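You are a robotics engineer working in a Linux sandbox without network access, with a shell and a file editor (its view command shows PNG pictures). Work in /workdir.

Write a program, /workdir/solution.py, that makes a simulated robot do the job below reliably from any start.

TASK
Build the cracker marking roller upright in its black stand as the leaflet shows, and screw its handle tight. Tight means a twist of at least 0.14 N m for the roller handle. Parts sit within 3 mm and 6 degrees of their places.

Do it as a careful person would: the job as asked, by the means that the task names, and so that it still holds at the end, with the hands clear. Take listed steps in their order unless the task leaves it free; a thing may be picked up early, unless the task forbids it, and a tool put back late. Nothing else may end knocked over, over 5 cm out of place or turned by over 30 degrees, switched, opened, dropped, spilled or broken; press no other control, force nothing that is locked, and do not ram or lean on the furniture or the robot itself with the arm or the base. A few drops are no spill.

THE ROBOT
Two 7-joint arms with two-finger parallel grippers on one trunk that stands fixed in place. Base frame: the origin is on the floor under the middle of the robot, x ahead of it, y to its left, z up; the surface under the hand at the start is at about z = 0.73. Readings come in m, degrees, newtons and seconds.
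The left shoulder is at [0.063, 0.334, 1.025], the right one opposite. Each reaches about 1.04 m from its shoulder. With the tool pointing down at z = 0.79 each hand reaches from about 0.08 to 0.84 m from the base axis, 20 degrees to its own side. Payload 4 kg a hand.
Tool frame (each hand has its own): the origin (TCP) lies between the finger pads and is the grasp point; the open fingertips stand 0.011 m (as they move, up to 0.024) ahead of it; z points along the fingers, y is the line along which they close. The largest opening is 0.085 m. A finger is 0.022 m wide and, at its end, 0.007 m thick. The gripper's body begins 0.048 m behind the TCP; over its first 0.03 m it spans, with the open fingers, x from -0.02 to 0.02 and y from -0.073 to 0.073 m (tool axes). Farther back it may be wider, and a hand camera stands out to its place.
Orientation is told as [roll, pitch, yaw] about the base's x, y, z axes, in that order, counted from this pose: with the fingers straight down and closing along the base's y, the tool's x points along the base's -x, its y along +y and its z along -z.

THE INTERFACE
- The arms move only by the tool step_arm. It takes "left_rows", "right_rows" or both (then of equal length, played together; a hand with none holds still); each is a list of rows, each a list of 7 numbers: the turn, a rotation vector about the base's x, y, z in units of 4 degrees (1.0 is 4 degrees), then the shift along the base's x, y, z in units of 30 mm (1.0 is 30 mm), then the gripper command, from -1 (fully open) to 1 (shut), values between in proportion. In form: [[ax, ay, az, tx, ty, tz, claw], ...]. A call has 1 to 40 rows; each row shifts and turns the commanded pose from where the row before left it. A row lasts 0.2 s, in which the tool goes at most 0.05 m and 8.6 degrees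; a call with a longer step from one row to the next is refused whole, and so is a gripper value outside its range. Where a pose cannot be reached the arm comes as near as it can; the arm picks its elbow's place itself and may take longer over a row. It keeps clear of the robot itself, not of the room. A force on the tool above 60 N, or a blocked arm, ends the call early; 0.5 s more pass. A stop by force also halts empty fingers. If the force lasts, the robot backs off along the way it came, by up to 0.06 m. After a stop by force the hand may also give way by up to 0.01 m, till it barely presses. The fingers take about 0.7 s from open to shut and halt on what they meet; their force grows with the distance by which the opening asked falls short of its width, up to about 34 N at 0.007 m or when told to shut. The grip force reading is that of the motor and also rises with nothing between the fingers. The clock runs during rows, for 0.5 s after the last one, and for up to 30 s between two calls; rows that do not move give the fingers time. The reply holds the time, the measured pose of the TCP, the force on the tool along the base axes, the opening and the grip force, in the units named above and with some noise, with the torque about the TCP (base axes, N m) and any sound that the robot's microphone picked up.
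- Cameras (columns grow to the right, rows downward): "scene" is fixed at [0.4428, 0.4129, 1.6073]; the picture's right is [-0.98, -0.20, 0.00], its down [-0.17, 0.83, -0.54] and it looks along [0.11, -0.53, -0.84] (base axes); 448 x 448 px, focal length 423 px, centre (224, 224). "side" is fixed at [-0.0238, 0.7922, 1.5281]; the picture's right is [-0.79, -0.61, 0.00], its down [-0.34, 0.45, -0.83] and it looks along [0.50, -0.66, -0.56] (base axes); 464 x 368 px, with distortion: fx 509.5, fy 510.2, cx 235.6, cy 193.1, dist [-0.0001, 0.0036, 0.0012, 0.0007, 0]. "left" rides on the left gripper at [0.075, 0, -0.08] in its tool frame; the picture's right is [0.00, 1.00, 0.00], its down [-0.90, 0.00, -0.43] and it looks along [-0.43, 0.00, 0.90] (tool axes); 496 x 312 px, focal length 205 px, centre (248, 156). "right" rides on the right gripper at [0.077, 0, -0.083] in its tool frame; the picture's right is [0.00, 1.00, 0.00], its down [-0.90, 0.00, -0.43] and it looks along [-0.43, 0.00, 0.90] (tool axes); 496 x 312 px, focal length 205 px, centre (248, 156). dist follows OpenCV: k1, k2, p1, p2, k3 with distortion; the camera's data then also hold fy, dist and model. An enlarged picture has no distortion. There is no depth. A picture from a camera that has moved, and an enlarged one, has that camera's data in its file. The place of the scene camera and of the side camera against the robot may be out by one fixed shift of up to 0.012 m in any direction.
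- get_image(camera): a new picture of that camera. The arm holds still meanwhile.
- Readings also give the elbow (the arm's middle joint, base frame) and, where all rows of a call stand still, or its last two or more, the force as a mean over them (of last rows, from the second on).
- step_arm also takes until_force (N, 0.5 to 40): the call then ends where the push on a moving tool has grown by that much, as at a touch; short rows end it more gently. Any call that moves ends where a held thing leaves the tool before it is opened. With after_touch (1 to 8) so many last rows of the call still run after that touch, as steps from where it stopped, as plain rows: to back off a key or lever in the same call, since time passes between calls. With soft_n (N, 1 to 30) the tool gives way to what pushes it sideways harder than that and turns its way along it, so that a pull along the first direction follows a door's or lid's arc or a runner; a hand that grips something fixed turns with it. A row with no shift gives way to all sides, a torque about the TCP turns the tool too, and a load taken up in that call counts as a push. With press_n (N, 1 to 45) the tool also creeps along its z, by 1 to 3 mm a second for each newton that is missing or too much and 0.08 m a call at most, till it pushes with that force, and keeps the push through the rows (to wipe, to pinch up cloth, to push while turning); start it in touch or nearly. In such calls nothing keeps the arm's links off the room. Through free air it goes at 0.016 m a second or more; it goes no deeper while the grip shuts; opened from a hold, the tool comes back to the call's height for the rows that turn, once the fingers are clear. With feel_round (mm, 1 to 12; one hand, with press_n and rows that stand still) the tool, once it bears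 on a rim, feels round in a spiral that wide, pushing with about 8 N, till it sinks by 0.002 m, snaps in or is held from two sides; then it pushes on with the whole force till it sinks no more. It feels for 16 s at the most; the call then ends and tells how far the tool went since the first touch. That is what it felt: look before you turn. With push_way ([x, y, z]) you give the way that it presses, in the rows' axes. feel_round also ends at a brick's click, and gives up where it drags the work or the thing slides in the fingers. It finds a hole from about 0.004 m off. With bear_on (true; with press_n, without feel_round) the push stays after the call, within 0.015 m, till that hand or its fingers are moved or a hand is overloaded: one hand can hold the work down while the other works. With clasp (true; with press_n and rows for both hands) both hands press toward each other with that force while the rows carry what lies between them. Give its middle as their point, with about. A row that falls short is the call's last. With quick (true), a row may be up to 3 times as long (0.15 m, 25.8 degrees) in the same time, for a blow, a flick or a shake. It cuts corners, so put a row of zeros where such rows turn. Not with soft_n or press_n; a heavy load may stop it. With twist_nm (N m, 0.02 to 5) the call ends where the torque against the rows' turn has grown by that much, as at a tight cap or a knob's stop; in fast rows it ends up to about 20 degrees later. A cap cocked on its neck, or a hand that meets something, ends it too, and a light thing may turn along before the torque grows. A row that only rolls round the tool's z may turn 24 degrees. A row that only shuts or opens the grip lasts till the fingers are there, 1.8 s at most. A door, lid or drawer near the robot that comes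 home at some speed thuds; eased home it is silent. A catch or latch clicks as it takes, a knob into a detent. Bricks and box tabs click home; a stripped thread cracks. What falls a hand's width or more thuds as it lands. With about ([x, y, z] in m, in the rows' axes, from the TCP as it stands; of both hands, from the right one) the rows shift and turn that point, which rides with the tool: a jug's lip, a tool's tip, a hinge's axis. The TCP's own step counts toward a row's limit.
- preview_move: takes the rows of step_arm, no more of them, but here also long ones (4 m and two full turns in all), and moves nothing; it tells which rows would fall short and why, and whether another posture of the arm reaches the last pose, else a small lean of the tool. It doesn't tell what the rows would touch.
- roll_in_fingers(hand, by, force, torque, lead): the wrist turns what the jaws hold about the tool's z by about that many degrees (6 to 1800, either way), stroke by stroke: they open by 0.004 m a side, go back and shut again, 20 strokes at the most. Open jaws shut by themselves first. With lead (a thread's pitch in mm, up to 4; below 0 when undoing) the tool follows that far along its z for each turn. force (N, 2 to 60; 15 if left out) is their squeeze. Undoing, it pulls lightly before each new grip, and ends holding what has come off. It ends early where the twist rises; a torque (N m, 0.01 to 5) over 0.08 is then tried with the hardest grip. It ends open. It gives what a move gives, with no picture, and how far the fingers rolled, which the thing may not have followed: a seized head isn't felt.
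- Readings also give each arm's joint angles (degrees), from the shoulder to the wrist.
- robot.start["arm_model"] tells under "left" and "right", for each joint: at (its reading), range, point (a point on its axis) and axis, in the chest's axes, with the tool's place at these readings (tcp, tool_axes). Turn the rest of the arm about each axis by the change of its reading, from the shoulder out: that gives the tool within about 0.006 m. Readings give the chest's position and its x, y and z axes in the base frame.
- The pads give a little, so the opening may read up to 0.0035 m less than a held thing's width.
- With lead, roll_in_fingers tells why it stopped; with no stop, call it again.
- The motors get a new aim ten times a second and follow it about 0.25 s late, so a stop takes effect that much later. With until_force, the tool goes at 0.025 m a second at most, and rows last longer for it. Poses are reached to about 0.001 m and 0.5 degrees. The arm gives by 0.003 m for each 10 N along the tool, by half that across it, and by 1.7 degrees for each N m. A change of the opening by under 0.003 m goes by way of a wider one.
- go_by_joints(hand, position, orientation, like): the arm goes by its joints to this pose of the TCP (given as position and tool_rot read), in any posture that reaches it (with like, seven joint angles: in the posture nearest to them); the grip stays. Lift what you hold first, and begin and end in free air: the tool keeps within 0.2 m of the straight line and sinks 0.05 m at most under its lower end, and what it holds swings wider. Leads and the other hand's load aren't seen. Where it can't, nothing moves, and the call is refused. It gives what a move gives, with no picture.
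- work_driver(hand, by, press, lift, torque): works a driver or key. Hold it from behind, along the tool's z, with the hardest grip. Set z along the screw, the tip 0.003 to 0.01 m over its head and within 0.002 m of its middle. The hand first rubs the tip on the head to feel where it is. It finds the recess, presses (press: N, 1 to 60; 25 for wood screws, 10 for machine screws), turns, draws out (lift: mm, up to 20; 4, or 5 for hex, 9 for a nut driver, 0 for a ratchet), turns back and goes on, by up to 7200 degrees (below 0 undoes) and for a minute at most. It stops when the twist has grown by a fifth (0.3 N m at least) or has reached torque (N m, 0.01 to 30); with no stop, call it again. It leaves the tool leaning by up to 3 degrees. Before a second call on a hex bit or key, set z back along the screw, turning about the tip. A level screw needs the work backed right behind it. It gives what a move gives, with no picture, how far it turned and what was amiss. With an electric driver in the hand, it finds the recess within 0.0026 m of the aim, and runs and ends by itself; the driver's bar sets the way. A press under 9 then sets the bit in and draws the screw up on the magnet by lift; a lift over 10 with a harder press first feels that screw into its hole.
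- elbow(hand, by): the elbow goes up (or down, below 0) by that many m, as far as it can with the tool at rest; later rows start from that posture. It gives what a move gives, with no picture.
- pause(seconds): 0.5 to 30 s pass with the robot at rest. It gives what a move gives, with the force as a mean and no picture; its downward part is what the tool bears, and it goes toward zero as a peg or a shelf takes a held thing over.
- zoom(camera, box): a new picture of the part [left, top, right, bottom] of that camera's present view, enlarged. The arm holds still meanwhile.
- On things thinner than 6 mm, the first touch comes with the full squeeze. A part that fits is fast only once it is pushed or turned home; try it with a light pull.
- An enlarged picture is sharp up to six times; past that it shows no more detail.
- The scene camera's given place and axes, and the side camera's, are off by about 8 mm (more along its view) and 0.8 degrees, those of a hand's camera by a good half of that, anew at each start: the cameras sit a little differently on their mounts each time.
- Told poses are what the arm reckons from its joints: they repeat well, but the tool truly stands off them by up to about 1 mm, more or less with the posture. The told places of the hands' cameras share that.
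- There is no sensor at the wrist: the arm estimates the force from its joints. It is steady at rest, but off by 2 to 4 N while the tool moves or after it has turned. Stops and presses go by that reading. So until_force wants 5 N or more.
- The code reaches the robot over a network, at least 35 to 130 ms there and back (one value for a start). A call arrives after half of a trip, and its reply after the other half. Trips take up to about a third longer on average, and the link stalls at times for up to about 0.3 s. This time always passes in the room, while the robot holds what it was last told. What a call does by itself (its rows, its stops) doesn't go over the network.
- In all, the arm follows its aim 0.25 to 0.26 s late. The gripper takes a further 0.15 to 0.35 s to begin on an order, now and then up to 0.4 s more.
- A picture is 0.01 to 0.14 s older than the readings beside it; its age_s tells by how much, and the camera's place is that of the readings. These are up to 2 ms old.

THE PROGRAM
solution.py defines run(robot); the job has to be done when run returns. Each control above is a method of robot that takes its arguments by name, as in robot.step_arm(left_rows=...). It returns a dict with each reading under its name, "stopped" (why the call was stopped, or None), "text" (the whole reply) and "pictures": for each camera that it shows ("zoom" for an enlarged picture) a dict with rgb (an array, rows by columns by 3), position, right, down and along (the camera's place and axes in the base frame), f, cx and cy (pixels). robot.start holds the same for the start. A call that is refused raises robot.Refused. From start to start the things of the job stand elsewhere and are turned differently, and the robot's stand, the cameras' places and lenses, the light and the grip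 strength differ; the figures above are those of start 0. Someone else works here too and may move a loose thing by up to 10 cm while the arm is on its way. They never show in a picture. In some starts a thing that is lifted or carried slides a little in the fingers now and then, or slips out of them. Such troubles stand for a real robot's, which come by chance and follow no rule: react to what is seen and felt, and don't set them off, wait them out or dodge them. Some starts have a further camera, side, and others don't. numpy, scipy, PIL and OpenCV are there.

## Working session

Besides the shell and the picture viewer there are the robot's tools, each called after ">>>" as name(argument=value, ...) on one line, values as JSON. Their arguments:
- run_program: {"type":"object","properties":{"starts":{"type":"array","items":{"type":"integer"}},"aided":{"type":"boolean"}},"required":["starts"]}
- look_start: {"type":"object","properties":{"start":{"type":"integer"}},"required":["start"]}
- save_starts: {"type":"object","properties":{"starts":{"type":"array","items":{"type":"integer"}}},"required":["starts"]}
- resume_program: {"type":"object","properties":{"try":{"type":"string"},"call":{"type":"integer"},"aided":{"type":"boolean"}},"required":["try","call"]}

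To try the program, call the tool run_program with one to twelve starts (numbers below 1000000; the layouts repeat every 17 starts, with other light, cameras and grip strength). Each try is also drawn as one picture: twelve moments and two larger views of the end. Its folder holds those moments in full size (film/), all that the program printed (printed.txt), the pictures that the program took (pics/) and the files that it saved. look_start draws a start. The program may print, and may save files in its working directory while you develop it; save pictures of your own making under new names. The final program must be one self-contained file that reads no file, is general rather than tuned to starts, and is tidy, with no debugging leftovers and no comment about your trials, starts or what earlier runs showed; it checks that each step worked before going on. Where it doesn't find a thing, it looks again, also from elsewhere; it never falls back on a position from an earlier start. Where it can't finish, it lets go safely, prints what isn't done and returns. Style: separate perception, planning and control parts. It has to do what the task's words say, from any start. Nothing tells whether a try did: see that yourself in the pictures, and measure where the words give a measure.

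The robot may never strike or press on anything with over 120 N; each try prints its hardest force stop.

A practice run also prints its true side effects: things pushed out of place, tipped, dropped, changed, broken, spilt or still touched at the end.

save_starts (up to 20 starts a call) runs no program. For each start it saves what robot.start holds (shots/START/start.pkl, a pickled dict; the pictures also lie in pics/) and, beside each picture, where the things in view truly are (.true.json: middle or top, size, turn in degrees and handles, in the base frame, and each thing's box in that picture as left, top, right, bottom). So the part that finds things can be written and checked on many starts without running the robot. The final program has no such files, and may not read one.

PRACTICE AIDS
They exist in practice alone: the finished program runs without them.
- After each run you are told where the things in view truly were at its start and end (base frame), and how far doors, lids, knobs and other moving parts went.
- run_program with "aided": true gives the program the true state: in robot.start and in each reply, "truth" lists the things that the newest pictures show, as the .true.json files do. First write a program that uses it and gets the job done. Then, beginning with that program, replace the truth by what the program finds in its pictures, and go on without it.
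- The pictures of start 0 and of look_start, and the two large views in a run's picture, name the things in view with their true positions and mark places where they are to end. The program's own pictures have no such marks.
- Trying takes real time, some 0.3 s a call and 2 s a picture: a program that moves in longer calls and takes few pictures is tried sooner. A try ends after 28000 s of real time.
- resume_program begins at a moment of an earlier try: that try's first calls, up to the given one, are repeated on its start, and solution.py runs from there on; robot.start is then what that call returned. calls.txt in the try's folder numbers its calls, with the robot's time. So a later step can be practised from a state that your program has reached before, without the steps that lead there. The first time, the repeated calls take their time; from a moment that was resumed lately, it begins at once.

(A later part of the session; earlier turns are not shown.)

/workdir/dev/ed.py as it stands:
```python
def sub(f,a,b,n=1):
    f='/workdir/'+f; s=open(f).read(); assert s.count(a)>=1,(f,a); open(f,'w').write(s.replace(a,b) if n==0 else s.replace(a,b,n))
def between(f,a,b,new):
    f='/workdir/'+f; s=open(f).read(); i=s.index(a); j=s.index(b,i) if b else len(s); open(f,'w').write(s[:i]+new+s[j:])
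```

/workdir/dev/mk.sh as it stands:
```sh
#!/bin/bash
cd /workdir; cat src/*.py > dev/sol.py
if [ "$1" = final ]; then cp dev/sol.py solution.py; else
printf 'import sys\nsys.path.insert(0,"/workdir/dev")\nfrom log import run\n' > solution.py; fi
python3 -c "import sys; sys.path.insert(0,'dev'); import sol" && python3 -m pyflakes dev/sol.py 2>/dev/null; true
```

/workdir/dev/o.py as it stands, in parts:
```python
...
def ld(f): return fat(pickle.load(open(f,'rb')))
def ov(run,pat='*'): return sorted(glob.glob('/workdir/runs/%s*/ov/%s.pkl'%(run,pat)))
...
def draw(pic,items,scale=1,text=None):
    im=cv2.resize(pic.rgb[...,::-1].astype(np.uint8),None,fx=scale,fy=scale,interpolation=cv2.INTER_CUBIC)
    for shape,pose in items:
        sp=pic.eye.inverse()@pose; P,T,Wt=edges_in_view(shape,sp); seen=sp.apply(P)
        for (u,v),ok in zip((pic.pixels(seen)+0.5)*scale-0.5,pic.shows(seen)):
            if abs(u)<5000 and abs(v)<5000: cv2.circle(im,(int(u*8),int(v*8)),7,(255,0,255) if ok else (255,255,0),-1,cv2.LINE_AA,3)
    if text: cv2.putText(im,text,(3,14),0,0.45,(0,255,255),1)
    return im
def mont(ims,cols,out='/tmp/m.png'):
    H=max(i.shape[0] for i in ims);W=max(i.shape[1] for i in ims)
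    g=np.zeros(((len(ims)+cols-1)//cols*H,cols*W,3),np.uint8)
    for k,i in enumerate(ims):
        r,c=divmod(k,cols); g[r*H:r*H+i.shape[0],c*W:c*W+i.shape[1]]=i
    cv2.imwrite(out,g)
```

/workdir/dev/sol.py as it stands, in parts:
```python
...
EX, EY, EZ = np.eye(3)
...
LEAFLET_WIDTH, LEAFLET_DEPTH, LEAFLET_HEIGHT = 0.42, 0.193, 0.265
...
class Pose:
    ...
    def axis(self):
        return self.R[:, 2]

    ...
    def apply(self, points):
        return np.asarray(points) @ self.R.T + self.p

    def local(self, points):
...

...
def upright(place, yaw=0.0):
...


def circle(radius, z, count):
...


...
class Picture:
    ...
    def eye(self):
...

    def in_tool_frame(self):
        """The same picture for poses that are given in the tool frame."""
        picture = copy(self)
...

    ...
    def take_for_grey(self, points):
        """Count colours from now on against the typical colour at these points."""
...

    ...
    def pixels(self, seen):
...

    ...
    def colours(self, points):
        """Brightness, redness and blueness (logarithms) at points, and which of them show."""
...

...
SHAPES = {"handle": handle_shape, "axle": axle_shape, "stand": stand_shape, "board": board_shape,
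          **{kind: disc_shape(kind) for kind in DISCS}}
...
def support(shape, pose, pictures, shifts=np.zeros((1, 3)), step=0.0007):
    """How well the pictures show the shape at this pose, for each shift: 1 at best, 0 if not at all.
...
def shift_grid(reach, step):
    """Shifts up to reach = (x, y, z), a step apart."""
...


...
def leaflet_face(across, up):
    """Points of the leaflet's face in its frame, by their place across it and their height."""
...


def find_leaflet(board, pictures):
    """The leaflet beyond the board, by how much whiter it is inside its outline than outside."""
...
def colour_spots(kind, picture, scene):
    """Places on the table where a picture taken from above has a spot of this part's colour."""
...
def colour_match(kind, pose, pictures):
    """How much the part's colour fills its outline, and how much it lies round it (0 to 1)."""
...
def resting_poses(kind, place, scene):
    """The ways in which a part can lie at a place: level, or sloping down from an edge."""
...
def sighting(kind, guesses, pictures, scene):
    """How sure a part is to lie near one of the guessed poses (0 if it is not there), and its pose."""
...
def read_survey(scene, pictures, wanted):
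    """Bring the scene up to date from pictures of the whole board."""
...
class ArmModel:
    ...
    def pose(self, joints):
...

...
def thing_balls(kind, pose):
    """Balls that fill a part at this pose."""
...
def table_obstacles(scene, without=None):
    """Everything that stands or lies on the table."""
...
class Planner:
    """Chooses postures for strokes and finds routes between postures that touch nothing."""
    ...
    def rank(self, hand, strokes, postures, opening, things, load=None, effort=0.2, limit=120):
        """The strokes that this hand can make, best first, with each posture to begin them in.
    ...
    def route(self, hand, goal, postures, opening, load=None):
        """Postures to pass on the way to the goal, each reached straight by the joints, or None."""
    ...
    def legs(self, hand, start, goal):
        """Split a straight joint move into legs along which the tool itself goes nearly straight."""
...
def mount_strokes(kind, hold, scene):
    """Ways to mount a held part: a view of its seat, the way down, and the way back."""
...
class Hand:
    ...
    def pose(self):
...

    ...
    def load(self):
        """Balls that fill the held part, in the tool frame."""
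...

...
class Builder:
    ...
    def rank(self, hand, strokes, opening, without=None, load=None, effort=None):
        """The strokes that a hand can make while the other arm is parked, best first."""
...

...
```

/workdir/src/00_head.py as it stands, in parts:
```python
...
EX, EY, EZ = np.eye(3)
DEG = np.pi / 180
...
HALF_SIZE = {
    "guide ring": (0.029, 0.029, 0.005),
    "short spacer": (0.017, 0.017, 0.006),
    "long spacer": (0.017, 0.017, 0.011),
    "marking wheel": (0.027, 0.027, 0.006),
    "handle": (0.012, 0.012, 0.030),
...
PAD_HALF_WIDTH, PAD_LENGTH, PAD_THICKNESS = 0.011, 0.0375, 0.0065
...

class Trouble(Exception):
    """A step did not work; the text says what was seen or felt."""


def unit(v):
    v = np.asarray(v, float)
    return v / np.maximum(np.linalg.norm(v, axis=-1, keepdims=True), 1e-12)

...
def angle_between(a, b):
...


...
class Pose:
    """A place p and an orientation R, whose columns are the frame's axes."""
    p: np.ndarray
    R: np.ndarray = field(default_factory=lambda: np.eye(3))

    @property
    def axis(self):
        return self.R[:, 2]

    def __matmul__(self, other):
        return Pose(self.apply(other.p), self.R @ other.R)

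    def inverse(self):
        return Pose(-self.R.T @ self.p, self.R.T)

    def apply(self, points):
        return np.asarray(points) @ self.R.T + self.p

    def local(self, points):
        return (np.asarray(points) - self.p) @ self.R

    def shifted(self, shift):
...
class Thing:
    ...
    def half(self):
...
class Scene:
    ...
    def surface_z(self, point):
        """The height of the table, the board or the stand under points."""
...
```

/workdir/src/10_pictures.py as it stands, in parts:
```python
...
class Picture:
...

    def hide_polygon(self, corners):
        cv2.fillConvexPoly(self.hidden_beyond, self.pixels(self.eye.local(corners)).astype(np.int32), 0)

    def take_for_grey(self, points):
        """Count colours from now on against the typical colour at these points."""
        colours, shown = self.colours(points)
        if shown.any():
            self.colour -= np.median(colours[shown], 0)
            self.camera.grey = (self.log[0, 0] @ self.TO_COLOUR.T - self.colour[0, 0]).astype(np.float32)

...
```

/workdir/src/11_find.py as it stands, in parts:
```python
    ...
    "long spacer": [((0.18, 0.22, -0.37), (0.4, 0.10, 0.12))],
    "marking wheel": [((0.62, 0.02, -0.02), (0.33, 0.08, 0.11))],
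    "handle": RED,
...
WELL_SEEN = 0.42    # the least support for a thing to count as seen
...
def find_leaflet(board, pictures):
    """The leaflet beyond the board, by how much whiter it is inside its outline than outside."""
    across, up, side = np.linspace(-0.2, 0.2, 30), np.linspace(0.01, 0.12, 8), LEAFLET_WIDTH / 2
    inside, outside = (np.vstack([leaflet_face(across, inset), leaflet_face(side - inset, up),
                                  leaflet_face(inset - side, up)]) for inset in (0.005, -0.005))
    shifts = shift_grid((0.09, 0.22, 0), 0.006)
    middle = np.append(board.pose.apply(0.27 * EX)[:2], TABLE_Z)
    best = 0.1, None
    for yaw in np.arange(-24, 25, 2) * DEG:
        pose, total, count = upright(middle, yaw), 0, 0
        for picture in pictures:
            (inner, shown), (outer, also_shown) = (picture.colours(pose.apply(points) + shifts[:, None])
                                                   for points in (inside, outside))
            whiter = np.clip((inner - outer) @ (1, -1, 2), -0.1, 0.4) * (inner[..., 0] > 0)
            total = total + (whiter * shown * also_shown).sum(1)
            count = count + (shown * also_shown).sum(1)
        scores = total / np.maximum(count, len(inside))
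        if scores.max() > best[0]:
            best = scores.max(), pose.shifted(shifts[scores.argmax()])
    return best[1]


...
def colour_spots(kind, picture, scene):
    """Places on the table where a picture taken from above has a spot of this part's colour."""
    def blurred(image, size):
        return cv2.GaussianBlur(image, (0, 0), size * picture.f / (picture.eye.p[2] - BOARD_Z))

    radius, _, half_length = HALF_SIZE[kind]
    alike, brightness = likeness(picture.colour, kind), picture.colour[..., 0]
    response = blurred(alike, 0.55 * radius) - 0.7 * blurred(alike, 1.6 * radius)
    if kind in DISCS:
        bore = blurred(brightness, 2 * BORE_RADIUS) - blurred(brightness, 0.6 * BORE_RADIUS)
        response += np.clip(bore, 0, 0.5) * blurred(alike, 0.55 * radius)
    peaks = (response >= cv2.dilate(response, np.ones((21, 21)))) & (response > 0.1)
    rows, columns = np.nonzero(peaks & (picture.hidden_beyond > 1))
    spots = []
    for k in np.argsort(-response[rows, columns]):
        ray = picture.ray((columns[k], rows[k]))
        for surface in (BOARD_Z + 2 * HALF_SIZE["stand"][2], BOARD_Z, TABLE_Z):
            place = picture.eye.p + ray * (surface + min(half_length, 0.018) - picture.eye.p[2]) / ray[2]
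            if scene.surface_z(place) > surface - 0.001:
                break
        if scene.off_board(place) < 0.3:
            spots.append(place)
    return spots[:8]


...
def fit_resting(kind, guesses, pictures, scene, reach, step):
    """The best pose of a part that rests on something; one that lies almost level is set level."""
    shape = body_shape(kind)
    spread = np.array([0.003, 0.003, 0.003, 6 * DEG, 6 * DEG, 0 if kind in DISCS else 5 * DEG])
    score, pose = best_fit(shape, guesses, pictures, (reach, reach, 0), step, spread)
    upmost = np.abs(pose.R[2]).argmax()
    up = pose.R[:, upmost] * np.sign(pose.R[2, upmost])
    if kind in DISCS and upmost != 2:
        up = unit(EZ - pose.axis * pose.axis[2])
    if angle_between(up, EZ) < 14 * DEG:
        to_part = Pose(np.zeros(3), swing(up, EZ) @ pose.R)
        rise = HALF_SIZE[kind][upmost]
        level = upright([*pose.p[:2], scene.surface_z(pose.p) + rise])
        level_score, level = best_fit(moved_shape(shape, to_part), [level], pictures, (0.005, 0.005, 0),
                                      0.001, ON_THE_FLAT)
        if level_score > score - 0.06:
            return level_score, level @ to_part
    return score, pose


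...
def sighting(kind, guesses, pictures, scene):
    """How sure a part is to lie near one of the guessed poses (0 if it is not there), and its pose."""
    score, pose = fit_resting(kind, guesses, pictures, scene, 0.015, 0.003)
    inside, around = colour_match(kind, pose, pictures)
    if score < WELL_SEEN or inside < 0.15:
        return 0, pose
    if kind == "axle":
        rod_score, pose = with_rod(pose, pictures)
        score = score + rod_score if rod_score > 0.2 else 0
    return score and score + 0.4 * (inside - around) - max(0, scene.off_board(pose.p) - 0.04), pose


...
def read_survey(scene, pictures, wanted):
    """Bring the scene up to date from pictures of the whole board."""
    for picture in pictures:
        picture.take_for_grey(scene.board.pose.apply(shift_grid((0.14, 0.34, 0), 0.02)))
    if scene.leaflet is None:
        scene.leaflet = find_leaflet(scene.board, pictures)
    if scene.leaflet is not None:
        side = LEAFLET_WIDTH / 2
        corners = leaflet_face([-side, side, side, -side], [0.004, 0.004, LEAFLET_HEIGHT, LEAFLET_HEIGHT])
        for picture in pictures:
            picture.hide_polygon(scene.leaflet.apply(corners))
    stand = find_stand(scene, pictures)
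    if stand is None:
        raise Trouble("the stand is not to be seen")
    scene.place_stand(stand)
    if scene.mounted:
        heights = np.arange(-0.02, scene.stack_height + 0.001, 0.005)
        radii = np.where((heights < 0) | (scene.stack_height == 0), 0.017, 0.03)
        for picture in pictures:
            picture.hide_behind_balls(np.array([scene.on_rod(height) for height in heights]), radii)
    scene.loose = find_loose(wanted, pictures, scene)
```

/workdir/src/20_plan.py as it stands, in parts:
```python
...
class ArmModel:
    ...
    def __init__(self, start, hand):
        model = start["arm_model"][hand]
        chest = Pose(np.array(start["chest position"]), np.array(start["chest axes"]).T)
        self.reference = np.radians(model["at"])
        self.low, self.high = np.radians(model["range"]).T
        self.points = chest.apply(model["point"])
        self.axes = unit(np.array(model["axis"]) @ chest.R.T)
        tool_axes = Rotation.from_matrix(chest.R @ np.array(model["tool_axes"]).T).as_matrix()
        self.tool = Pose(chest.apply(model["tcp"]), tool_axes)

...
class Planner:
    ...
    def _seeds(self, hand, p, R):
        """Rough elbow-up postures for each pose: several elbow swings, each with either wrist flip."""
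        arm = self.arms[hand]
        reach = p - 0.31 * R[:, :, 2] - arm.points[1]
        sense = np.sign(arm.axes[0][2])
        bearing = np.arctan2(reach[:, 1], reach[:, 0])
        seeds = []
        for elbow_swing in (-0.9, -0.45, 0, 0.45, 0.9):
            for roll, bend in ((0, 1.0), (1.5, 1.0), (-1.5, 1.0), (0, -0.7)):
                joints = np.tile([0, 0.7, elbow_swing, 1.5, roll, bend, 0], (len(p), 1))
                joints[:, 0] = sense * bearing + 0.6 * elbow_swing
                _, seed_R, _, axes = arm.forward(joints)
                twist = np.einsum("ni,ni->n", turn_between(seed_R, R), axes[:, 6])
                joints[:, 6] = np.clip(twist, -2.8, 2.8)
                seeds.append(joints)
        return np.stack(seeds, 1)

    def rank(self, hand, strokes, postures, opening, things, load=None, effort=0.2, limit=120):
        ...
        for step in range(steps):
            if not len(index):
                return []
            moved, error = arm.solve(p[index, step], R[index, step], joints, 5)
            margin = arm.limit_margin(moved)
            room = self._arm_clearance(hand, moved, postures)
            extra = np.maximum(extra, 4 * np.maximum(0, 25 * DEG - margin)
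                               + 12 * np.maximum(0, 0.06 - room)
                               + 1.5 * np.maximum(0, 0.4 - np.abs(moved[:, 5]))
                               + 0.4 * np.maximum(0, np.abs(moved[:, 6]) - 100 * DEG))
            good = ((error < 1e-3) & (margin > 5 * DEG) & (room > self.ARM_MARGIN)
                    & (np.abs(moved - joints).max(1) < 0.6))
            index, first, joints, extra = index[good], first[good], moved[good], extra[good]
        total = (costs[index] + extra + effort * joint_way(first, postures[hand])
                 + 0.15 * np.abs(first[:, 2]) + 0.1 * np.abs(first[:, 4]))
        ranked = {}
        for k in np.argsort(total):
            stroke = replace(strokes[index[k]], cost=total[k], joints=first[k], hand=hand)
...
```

View /tmp/m.png

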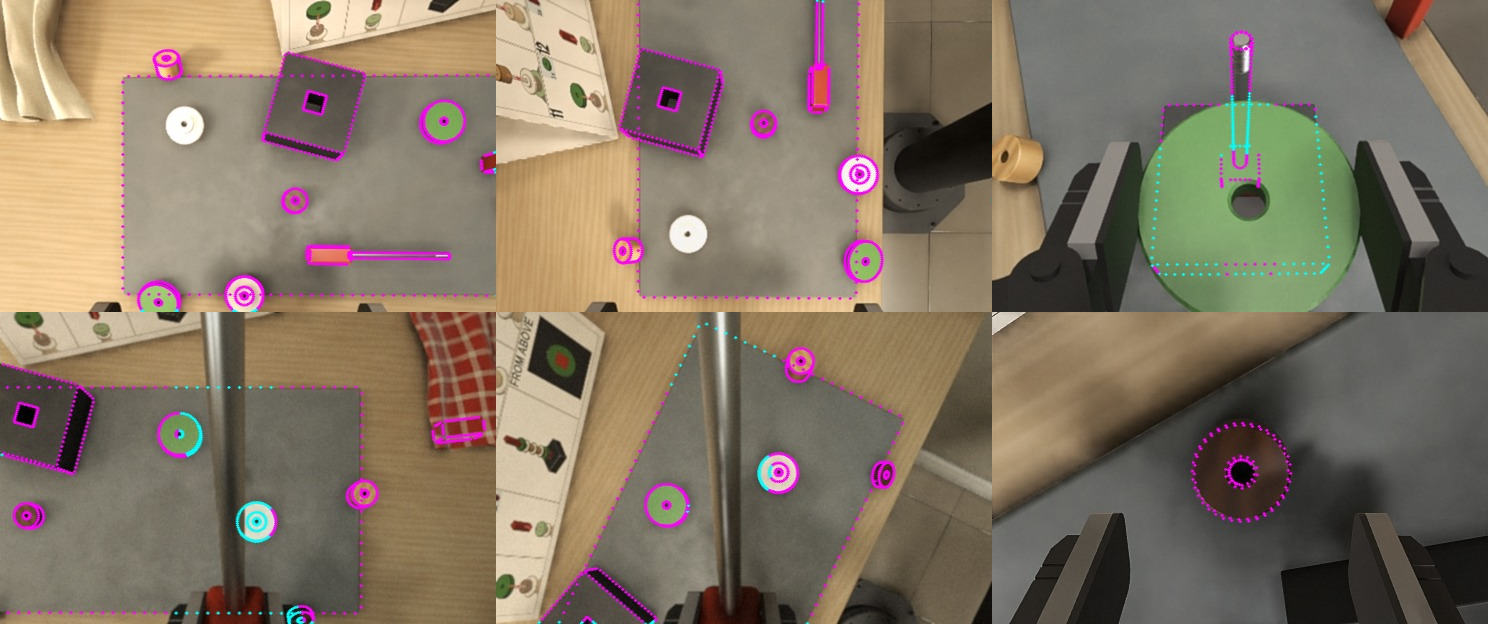

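```bash
cd /workdir && ls runs/021_start22 runs/021_start22/pics | head -20; cat > /tmp/r1.py <<'E'
exec(open('/workdir/dev/o.py').read())
start=pickle.load(open('shots/22/start.pkl','rb'))
scene,pics,wanted=ld(ov('021_start22','003*')[0])
scene2,pic=ld(ov('021_start22','007*')[0])
part=ld(ov('021_start22','008*')[0])[0]
P=Planner(start,scene2)
post={'left':np.radians([-32,6,-1,109,0,65,61]),'right':np.radians([27,39,1,100,-32,37,-92])}
for s in (np.radians([27,39,1,100,-32,37,-92]),np.radians([63,62,4,87,88,63,-145])):
  post['right']=s
  st=P.rank('right',mount_strokes('axle',part.pose,scene2),post,0.044,table_obstacles(scene2),None,0.6)
  for k in st[:6]:
    r=P.route('right',k.joints,post,0.024,thing_balls('axle',part.pose))
    print(round(k.cost,1),np.degrees(k.joints).round(),k.poses[0].axis.round(2))
    q=s
    for j in r or []:
        for leg in P.legs('right',q,j): print('     ',np.degrees(leg).round(),P.arms['right'].pose(leg).p.round(3))
        q=j
print(np.degrees(P.arms['right'].low),np.degrees(P.arms['right'].high))
E
python3 /tmp/r1.py
```

```text
runs/021_start22:
calls.txt
film
film.png
log.txt
ov
pics
printed.txt
solution.py

runs/021_start22/pics:
000_left.json
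000_left.png
000_right.json
000_right.png
000_scene.json
000_scene.png
000_side.json
000_side.png
001_zoom.json
2.3 [ 58.  62.  -6.  86. -86. -70.  35.] [ 0.9  -0.25 -0.35]
      [  32.   24.    9.   83.  -24.   68. -107.] [ 0.478 -0.015  1.03 ]
      [ 45.  43.   2.  85. -55.  -1. -36.] [0.628 0.21  0.958]
      [ 58.  62.  -6.  86. -86. -70.  35.] [0.598 0.064 0.852]
2.5 [ -2.  61.  -3.  89. -90.  63. 147.] [ 0.25  0.9  -0.35]
      [  32.   24.    9.   83.  -24.   68. -107.] [ 0.478 -0.015  1.03 ]
      [ -2.  61.  -3.  89. -90.  63. 147.] [ 0.663 -0.05   0.852]
2.5 [  72.   62.   19.   87.   79.   52. -144.] [ 0.9  -0.25 -0.35]
      [  32.   24.    9.   83.  -24.   68. -107.] [ 0.478 -0.015  1.03 ]
      [  52.   43.   14.   85.   27.   60. -125.] [ 0.542 -0.096  0.884]
      [  72.   62.   19.   87.   79.   52. -144.] [0.598 0.064 0.852]
2.5 [  3.  61.   5.  89.  85. -68. -33.] [ 0.25  0.9  -0.35]
      [  32.   24.    9.   83.  -24.   68. -107.] [ 0.478 -0.015  1.03 ]
      [ 18.  42.   7.  86.  31.  -0. -70.] [ 0.819 -0.167  0.955]
      [  3.  61.   5.  89.  85. -68. -33.] [ 0.663 -0.05   0.852]
2.6 [  82.   66.   36.   87.   65.   41. -138.] [ 0.9  -0.25 -0.35]
      [  32.   24.    9.   83.  -24.   68. -107.] [ 0.478 -0.015  1.03 ]
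      [  57.   35.   22.   84.   19.   58. -112.] [ 0.548 -0.071  0.954]
      [  81.   47.   35.   85.   61.   49. -116.] [0.598 0.064 1.03 ]
      [  82.   66.   36.   87.   65.   41. -138.] [0.598 0.064 0.852]
2.6 [ 18.  64.  32.  90.  72. -87. -37.] [ 0.25  0.9  -0.35]
      [  32.   24.    9.   83.  -24.   68. -107.] [ 0.478 -0.015  1.03 ]
      [ 25.  44.  20.  86.  24. -10. -72.] [ 0.845 -0.172  0.981]
      [ 18.  64.  32.  90.  72. -87. -37.] [ 0.663 -0.05   0.852]
1.2 [  63.   61.    4.   87.   88.   63. -145.] [ 0.9  -0.25 -0.35]
      [  63.   61.    4.   87.   88.   63. -145.] [0.598 0.064 0.852]
1.7 [  47.   65.  -25.   86.  104.   83. -143.] [ 0.9  -0.25 -0.35]
      [  62.   43.    2.   85.   80.   66. -122.] [0.599 0.056 1.03 ]
      [  47.   65.  -25.   86.  104.   83. -143.] [0.598 0.064 0.852]
1.9 [  82.   66.   36.   87.   65.   41. -138.] [ 0.9  -0.25 -0.35]
      [  62.   43.    2.   85.   80.   66. -122.] [0.599 0.056 1.03 ]
      [  82.   66.   36.   87.   65.   41. -138.] [0.598 0.064 0.852]
2.4 [  3.  61.   5.  89.  85. -68. -33.] [ 0.25  0.9  -0.35]
      [  62.   43.    2.   85.   80.   66. -122.] [0.599 0.056 1.03 ]
      [ 33.  43.   4.  86.  87.  -2. -89.] [0.728 0.057 0.945]
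      [  4.  42.   7.  87.  94. -70. -55.] [ 0.663 -0.05   1.03 ]
      [  3.  61.   5.  89.  85. -68. -33.] [ 0.663 -0.05   0.852]
2.6 [ 18.  64.  32.  90.  72. -87. -37.] [ 0.25  0.9  -0.35]
      [  62.   43.    2.   85.   80.   66. -122.] [0.599 0.056 1.03 ]
      [ 41.  44.  19.  87.  81. -10. -89.] [0.73  0.056 0.934]
      [ 21.  46.  37.  88.  81. -86. -56.] [ 0.663 -0.05   1.03 ]
      [ 18.  64.  32.  90.  72. -87. -37.] [ 0.663 -0.05   0.852]
3.3 [ 58.  62.  -6.  86. -86. -70.  35.] [ 0.9  -0.25 -0.35]
      [  59.   43.    0.   74.   68.   71. -124.] [0.606 0.047 1.051]
      [ 58.  52.  -3.  80.  -9.   1. -45.] [0.447 0.359 0.86 ]
      [ 58.  62.  -6.  86. -86. -70.  35.] [0.598 0.064 0.852]
[-175. -126. -175.    2. -175. -117. -175.] [175. 126. 175. 145. 175. 117. 175.]
```

```bash
cd /workdir && grep -ohE "'J', \[[^]]*\]" runs/*/log.txt | python3 -c "
import sys,re,numpy as np
J=np.array([[int(x) for x in re.findall(r'-?\d+',l)] for l in sys.stdin]); print(len(J),J.min(0),J.max(0)); print(J[J[:,5]<15])"; grep -l REFUSED runs/*/log.txt; cat > /tmp/c1.py <<'E'
exec(open('/workdir/dev/o.py').read())
scene,pics,wanted=ld(ov('021_start22','003*')[0])
for p in pics: p.take_for_grey(scene.board.pose.apply(shift_grid((0.14, 0.34, 0), 0.02)))
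pl=np.array([0.6687,0.2195,0.746])
for p in pics[:2]:
    c,s=p.colours(pl+circle(0.02,0.001,8)); print(c.mean(0),s.mean(),p.rgb[tuple(p.pixels(p.eye.local(pl+0.02*EX)).astype(int)[::-1])])
    print([x.round(3) for x in colour_spots('marking wheel',p,scene)])
print(sighting('marking wheel',resting_poses('marking wheel',pl,scene),pics,scene)[0],colour_match('marking wheel',upright(pl),pics))
scene,pics,wanted=ld(ov('021_start22','006*')[0]); read_survey(scene,pics,wanted)
h=[t for t in scene.loose if t.kind=='handle'][0]; print(h.pose.p,support(handle_shape,h.pose,pics),colour_match('handle',h.pose,pics))
E
python3 /tmp/c1.py
```

```text
546 [ -34  -12  -68    2  -49  -57 -150] [ 82  85  76 120 108 116 163]
[[  8  29  -2  88  76 -14 -29]
 [ -1  35 -12 104  95 -57 -45]
 [  0  56 -12 106  84 -57 -19]
 [ -5  51  -2 109  79 -48 -24]
 [ 17  26  -5 112  87 -32 -55]
 [ 54  34  12  84 -38  14 -28]
 [ 55  33  13  86 -39  14 -28]
 [ 44  43   1  84 -49  -1 -42]]
runs/021_start0/log.txt
runs/021_start22/log.txt
[ 0.6251 -0.0523  0.1011] 1.0 [255. 255. 254.]
[array([0.418, 0.134, 0.736]), array([0.856, 0.069, 0.736]), array([ 0.853, -0.063,  0.736]), array([ 0.825, -0.015,  0.736]), array([ 0.856, -0.101,  0.736]), array([ 0.856, -0.019,  0.736]), array([0.834, 0.041, 0.736]), array([0.398, 0.136, 0.736])]
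[ 0.6128 -0.0464  0.1007] 1.0 [246. 243. 241.]
[array([ 0.859, -0.077,  0.736]), array([0.871, 0.039, 0.736]), array([0.419, 0.129, 0.736]), array([0.828, 0.03 , 0.736]), array([0.84 , 0.002, 0.736]), array([ 0.895, -0.061,  0.736]), array([ 0.825, -0.021,  0.736]), array([0.816, 0.055, 0.736])]
0.9773184818323115 (np.float32(0.4147238), np.float32(0.22141714))
[ 0.6835 -0.5424  0.742 ] [0.5055] (np.float32(0.4686506), np.float32(0.37192795))
```

```bash
cd /workdir && cat > /tmp/l1.py <<'E'
exec(open('/workdir/dev/o.py').read())
ims=[]
for run,n in (('021_start0',0),('021_start19',19),('021_start21',21),('021_start22',22),('020',1)):
    scene,pics,wanted=ld(ov(run,'001*')[0])
    for p in pics: p.take_for_grey(scene.board.pose.apply(shift_grid((0.14, 0.34, 0), 0.02)))
    t=time.time(); L=find_leaflet(scene.board,pics)
    tr=[x for f in glob.glob('shots/%d/pics/*.true.json'%n) for x in (lambda d:d if isinstance(d,list) else d.get('things',[]))(json.load(open(f))) if 'leaflet' in x.get('name','')]
    print(run,L.p,np.degrees(np.arctan2(L.R[1,0],L.R[0,0])).round(),round(time.time()-t,1),tr[:1] and {k:tr[0][k] for k in tr[0] if k in('middle','turn','turned','size')})
    side=LEAFLET_WIDTH/2
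    row=[]
    for p in pics:
        im=p.rgb[...,::-1].astype(np.uint8).copy()
        cv2.polylines(im,[p.pixels(p.eye.local(L.apply(leaflet_face([-side, side, side, -side], [0.0, 0.0, LEAFLET_HEIGHT, LEAFLET_HEIGHT])))).astype(np.int32)],True,(255,0,255),2)
        ims.append(cv2.resize(im,None,fx=0.6,fy=0.6,interpolation=cv2.INTER_AREA))
mont(ims,4)
E
python3 /tmp/l1.py
```

```text
021_start0 [ 0.8449 -0.0655  0.73  ] -4.0 1.7 []
021_start19 [ 0.7356 -0.1583  0.73  ] 10.0 1.6 {'size': [0.42, 0.193, 0.265]}
021_start21 [ 0.7457 -0.0321  0.73  ] 2.0 1.6 {'size': [0.42, 0.193, 0.265]}
021_start22 [ 0.8478 -0.2629  0.73  ] 12.0 1.6 []
020 [ 0.7023 -0.1889  0.73  ] 10.0 1.6 []
```

View /tmp/m.png

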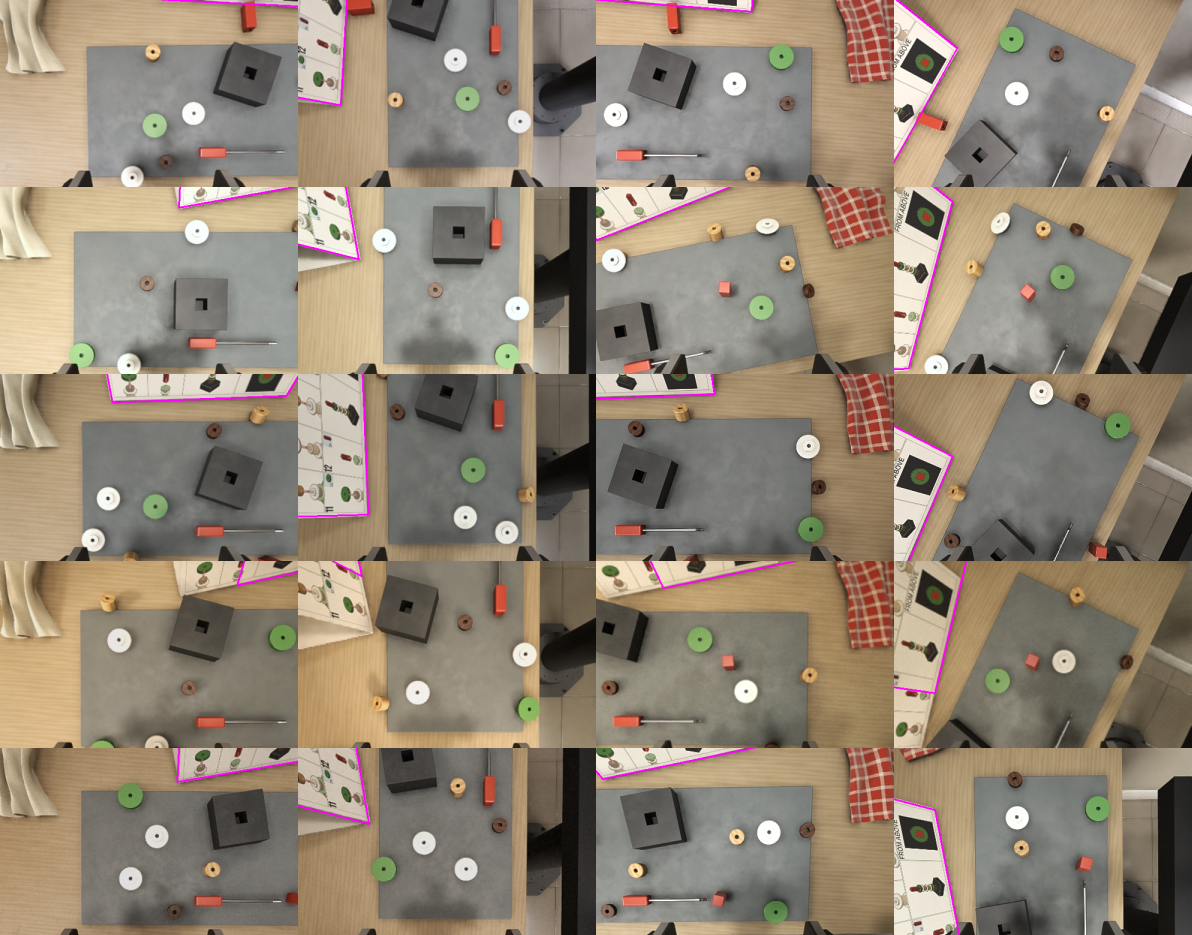

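```bash
cd /workdir && cat > /tmp/h2.py <<'E'
exec(open('/workdir/dev/o.py').read())
def cross(shape):
    def e(eye):
        E=shape(eye); return E
    return e
ims=[]
for run,pat in (('021_start21','056*'),('021_start21','058*'),('021_start21','005*'),('021_start0','003*'),('021_start22','005*'),('020','*see_held')):
    part,pic=ld(ov(run,pat)[0]); p=pic.in_tool_frame()
    im=draw(p,[(SHAPES[part.kind],part.pose)],1.5)
    c=int(p.pixels(p.eye.local(part.pose.p))[0]*1.5); im=im[:,max(0,c-120):c+120]
    ims.append(np.clip(255*(im/255.)**0.7,0,255).astype(np.uint8)); print(part.pose.p,part.pose.R.round(2).tolist())
mont(ims,6)
E
python3 /tmp/h2.py
```

```text
[ 0.     -0.      0.0286] [[-1.0, 0.0, 0.0], [-0.0, 1.0, -0.0], [0.0, 0.0, -1.0]]
[ 0.0013 -0.0002  0.0298] [[-1.0, 0.0, -0.03], [0.0, 1.0, -0.0], [0.03, -0.0, -1.0]]
[-0.018   0.0002  0.0233] [[-0.34, 0.0, 0.94], [0.0, 1.0, -0.0], [-0.94, 0.0, -0.34]]
[-0.0179  0.      0.0231] [[-0.34, -0.0, 0.94], [0.0, 1.0, 0.0], [-0.94, -0.0, -0.34]]
[-0.0179  0.      0.0231] [[-0.34, 0.0, 0.94], [0.0, 1.0, 0.0], [-0.94, -0.0, -0.34]]
[-0.0177 -0.      0.0235] [[-0.34, -0.0, 0.94], [0.0, 1.0, -0.0], [-0.94, 0.0, -0.34]]
```

View /tmp/m.png

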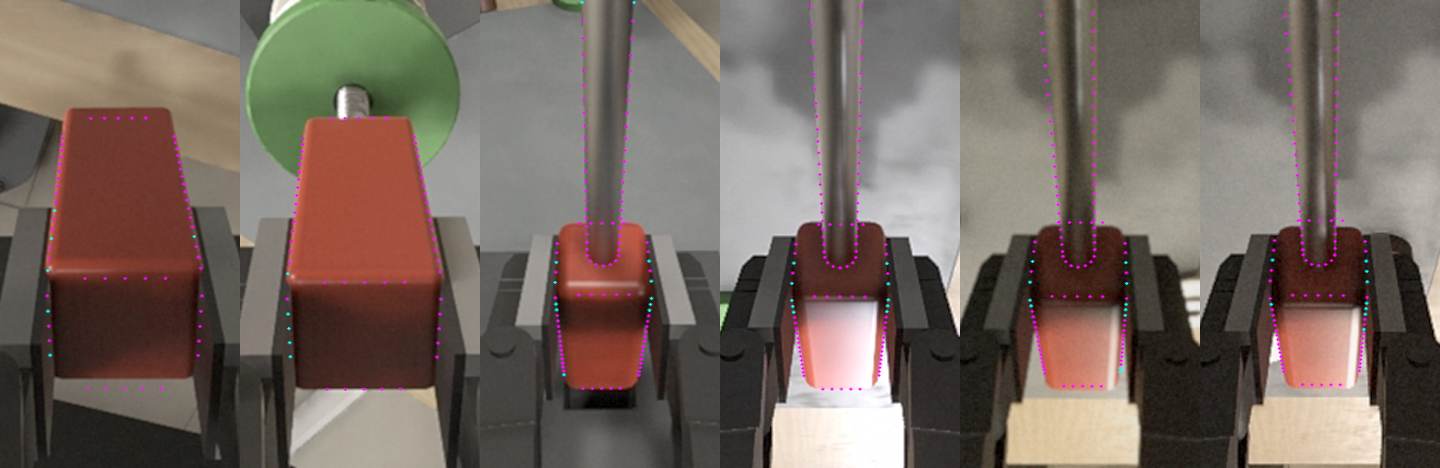

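```bash
cd /workdir && cat dev/ed.py && cp -r src /tmp/src_021 && python3 - <<'E'
exec(open('/workdir/dev/ed.py').read())
# --- head
sub('00_head.py','''class Trouble(Exception):
    """A step did not work; the text says what was seen or felt."""
''','''class Trouble(Exception):
    """A step did not work; the text says what was seen or felt."""


class Refusal(Trouble):
    """The robot would not make a move, and nothing has moved."""
''')
sub('00_head.py','''    @property
    def tilt(self):
        return angle_between(self.pose.axis, EZ)
''','''    @property
    def tilt(self):
        return angle_between(self.pose.axis, EZ)

    @property
    def by_rod(self):
        """Of a part that is posed in a tool's frame: whether the pads are on the axle's rod."""
        return self.kind == "axle" and self.pose.inverse().p[2] > self.half[2] + PAD_HALF_WIDTH
''')
# --- pictures
between('10_pictures.py','    def hide_polygon(self, corners):','    def take_for_grey','''    def hide_within(self, points):
        """Leave out all that lies within the outline round these points."""
        outline = cv2.convexHull(self.pixels(self.eye.local(points)).astype(np.int32))
        cv2.fillConvexPoly(self.hidden_beyond, outline, 0)

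''')
sub('11_find.py','picture.hide_polygon(','picture.hide_within(')
sub('11_find.py','(0.33, 0.08, 0.11)','(0.33, 0.09, 0.14)')
between('11_find.py','    best = 0.1, None\n','    return best[1]','''    best = 0.1 * len(inside), None
    for yaw in np.arange(-24, 25, 2) * DEG:
        pose, scores = upright(middle, yaw), 0
        for picture in pictures:
            (inner, shown), (outer, also_shown) = (picture.colours(pose.apply(points) + shifts[:, None])
                                                   for points in (inside, outside))
            whiter = np.clip((inner - outer) @ (1, -1, 2), -0.1, 0.4) * (inner[..., 0] > 0)
            scores = scores + (whiter * shown * also_shown).sum(1)
        if scores.max() > best[0]:
            best = scores.max(), pose.shifted(shifts[scores.argmax()])
''')
sub('11_find.py','return spots[:8]','return spots[:10]')
sub('11_find.py','''    if angle_between(up, EZ) < 14 * DEG:
        to_part''','''    on_the_flat = np.ptp(scene.surface_z(pose.p + circle(HALF_SIZE[kind][0] + 0.003, 0, 16))) == 0
    if angle_between(up, EZ) < (35 if on_the_flat else 14) * DEG:
        to_part''')
sub('11_find.py','if level_score > score - 0.06:','if level_score > score - (0.1 if on_the_flat else 0.06):')
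# --- plan
sub('20_plan.py','((0, 1.0), (1.5, 1.0), (-1.5, 1.0), (0, -0.7))','((0, 1.0), (1.5, 1.0), (-1.5, 1.0), (2.6, 0.6), (-2.6, 0.6))')
sub('20_plan.py','''        self.low, self.high = np.radians(model["range"]).T
''','''        self.low, self.high = np.radians(model["range"]).T
        self.low[5] = 0    # the wrist is to bend one way only, so that no route flips it
''')
sub('20_plan.py','''                               + 1.5 * np.maximum(0, 0.4 - np.abs(moved[:, 5]))
''','')
sub('20_plan.py','each with either wrist flip','each with several wrist rolls')
E
dev/mk.sh; python3 /tmp/l1.py; cat > /tmp/c2.py <<'E'
exec(open('/workdir/dev/o.py').read())
for run in ('021_start0','021_start19','021_start21','021_start22','020'):
    scene,pics,wanted=ld(ov(run,'001*')[0]); read_survey(scene,pics,wanted)
    print(run,len(scene.loose),[(t.kind[0]+t.kind.split()[-1][0],*[round(float(x),2) for x in colour_match(t.kind,t.pose,pics)],round(np.degrees(t.tilt))) for t in scene.loose])
E
python3 /tmp/c2.py
```

```text
def sub(f,a,b,n=1):
    f='/workdir/'+f; s=open(f).read(); assert s.count(a)>=1,(f,a); open(f,'w').write(s.replace(a,b) if n==0 else s.replace(a,b,n))
def between(f,a,b,new):
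    f='/workdir/'+f; s=open(f).read(); i=s.index(a); j=s.index(b,i) if b else len(s); open(f,'w').write(s[:i]+new+s[j:])
021_start0 [ 0.8449 -0.0655  0.73  ] -4.0 1.8 []
021_start19 [ 0.7356 -0.1583  0.73  ] 10.0 1.8 {'size': [0.42, 0.193, 0.265]}
021_start21 [ 0.7457 -0.0321  0.73  ] 2.0 1.9 {'size': [0.42, 0.193, 0.265]}
021_start22 [ 0.8478 -0.2629  0.73  ] 12.0 1.9 []
020 [ 0.7023 -0.1889  0.73  ] 10.0 1.8 []
021_start0 11 [('aa', 0.79, 0.01, 90), ('gr', 0.83, 0.0, 0), ('mw', 0.91, 0.19, 1), ('mw', 0.92, 0.22, 0), ('mw', 0.85, 0.12, 0), ('ss', 0.8, 0.01, 0), ('ls', 0.75, 0.06, 0), ('gr', 0.59, 0.01, 0), ('ss', 0.67, 0.01, 0), ('hh', 0.53, 0.08, 90), ('ls', 0.61, 0.06, 0)]
021_start19 11 [('aa', 0.72, 0.01, 90), ('gr', 0.89, 0.01, 0), ('mw', 0.89, 0.04, 28), ('ls', 0.74, 0.03, 0), ('gr', 0.74, 0.0, 0), ('mw', 0.73, 0.1, 0), ('hh', 0.68, 0.01, 0), ('mw', 0.67, 0.14, 0), ('ls', 0.68, 0.16, 23), ('ss', 0.53, 0.11, 38), ('ss', 0.27, 0.01, 0)]
021_start21 11 [('aa', 0.78, 0.01, 90), ('mw', 0.96, 0.08, 0), ('gr', 0.9, 0.01, 0), ('mw', 0.93, 0.16, 0), ('mw', 0.95, 0.14, 0), ('gr', 0.69, 0.0, 0), ('ss', 0.85, 0.04, 0), ('hh', 0.56, 0.05, 0), ('ss', 0.7, 0.19, 19), ('ls', 0.61, 0.07, 30), ('ls', 0.7, 0.25, 28)]
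021_start22 10 [('aa', 0.79, 0.01, 90), ('gr', 0.85, 0.0, 18), ('gr', 0.86, 0.01, 0), ('mw', 0.79, 0.12, 0), ('mw', 0.62, 0.08, 0), ('ls', 0.84, 0.17, 0), ('ss', 0.56, 0.01, 0), ('ss', 0.66, 0.05, 36), ('hh', 0.58, 0.01, 0), ('ls', 0.66, 0.19, 27)]
020 11 [('aa', 0.79, 0.01, 90), ('gr', 0.91, 0.0, 0), ('mw', 0.92, 0.17, 0), ('gr', 0.68, 0.0, 0), ('mw', 0.8, 0.17, 0), ('ss', 0.88, 0.08, 0), ('ls', 0.56, 0.0, 0), ('mw', 0.72, 0.2, 0), ('ls', 0.57, 0.0, 0), ('hh', 0.66, 0.01, 0), ('ss', 0.56, 0.02, 0)]Traceback (most recent call last):
  File "<stdin>", line 3, in <module>
  File "<string>", line 2, in sub
FileNotFoundError: [Errno 2] No such file or directory: '/workdir/00_head.py'
```

```bash
cd /workdir && sed -i "s#f='/workdir/'+f;#f='/workdir/'+(f if '/' in f else 'src/'+f);#" dev/ed.py && python3 - <<'E'
exec(open('/workdir/dev/ed.py').read())
# --- head
sub('00_head.py','''class Trouble(Exception):
    """A step did not work; the text says what was seen or felt."""
''','''class Trouble(Exception):
    """A step did not work; the text says what was seen or felt."""


class Refusal(Trouble):
    """The robot would not make a move, and nothing has moved."""
''')
sub('00_head.py','''    @property
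    def tilt(self):
        return angle_between(self.pose.axis, EZ)
''','''    @property
    def tilt(self):
        return angle_between(self.pose.axis, EZ)

    @property
    def by_rod(self):
        """Of a part that is posed in a tool's frame: whether the pads are on the axle's rod."""
        return self.kind == "axle" and self.pose.inverse().p[2] > self.half[2] + PAD_HALF_WIDTH
''')
# --- pictures
between('10_pictures.py','    def hide_polygon(self, corners):','    def take_for_grey','''    def hide_within(self, points):
        """Leave out all that lies within the outline round these points."""
        outline = cv2.convexHull(self.pixels(self.eye.local(points)).astype(np.int32))
        cv2.fillConvexPoly(self.hidden_beyond, outline, 0)

''')
sub('11_find.py','picture.hide_polygon(','picture.hide_within(')
sub('11_find.py','(0.33, 0.08, 0.11)','(0.33, 0.09, 0.14)')
between('11_find.py','    best = 0.1, None\n','    return best[1]','''    best = 0.1 * len(inside), None
    for yaw in np.arange(-24, 25, 2) * DEG:
        pose, scores = upright(middle, yaw), 0
        for picture in pictures:
            (inner, shown), (outer, also_shown) = (picture.colours(pose.apply(points) + shifts[:, None])
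                                                   for points in (inside, outside))
            whiter = np.clip((inner - outer) @ (1, -1, 2), -0.1, 0.4) * (inner[..., 0] > 0)
            scores = scores + (whiter * shown * also_shown).sum(1)
        if scores.max() > best[0]:
            best = scores.max(), pose.shifted(shifts[scores.argmax()])
''')
sub('11_find.py','return spots[:8]','return spots[:10]')
sub('11_find.py','''    if angle_between(up, EZ) < 14 * DEG:
        to_part''','''    on_the_flat = np.ptp(scene.surface_z(pose.p + circle(HALF_SIZE[kind][0] + 0.003, 0, 16))) == 0
    if angle_between(up, EZ) < (35 if on_the_flat else 14) * DEG:
        to_part''')
sub('11_find.py','if level_score > score - 0.06:','if level_score > score - (0.1 if on_the_flat else 0.06):')
sub('11_find.py','if score < WELL_SEEN or inside < 0.15:','if score < WELL_SEEN or inside < max(0.15, 1.6 * around):')
# --- plan
sub('20_plan.py','((0, 1.0), (1.5, 1.0), (-1.5, 1.0), (0, -0.7))','((0, 1.0), (1.5, 1.0), (-1.5, 1.0), (2.6, 0.6), (-2.6, 0.6))')
sub('20_plan.py','''        self.low, self.high = np.radians(model["range"]).T
''','''        self.low, self.high = np.radians(model["range"]).T
        self.low[5] = 0    # the wrist is to bend one way only, so that no route flips it
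''')
sub('20_plan.py','''                               + 1.5 * np.maximum(0, 0.4 - np.abs(moved[:, 5]))
''','')
sub('20_plan.py','each with either wrist flip','each with several wrist rolls')
E
dev/mk.sh; python3 /tmp/l1.py; python3 /tmp/c2.py | grep start22
```

```text
021_start0 [ 0.8449 -0.0655  0.73  ] -4.0 1.8 []
021_start19 [ 0.7296 -0.1523  0.73  ] 10.0 1.8 {'size': [0.42, 0.193, 0.265]}
021_start21 [ 0.7457 -0.0321  0.73  ] 2.0 1.8 {'size': [0.42, 0.193, 0.265]}
021_start22 [ 0.8178 -0.1249  0.73  ] 12.0 1.8 []
020 [ 0.7023 -0.1889  0.73  ] 10.0 1.8 []
021_start22 11 [('aa', 0.79, 0.01, 90), ('gr', 0.85, 0.0, 18), ('gr', 0.86, 0.01, 0), ('mw', 0.84, 0.12, 0), ('mw', 0.69, 0.09, 0), ('ls', 0.84, 0.17, 0), ('ss', 0.56, 0.01, 0), ('mw', 0.56, 0.23, 0), ('ss', 0.66, 0.05, 36), ('hh', 0.58, 0.01, 0), ('ls', 0.66, 0.19, 27)]
```

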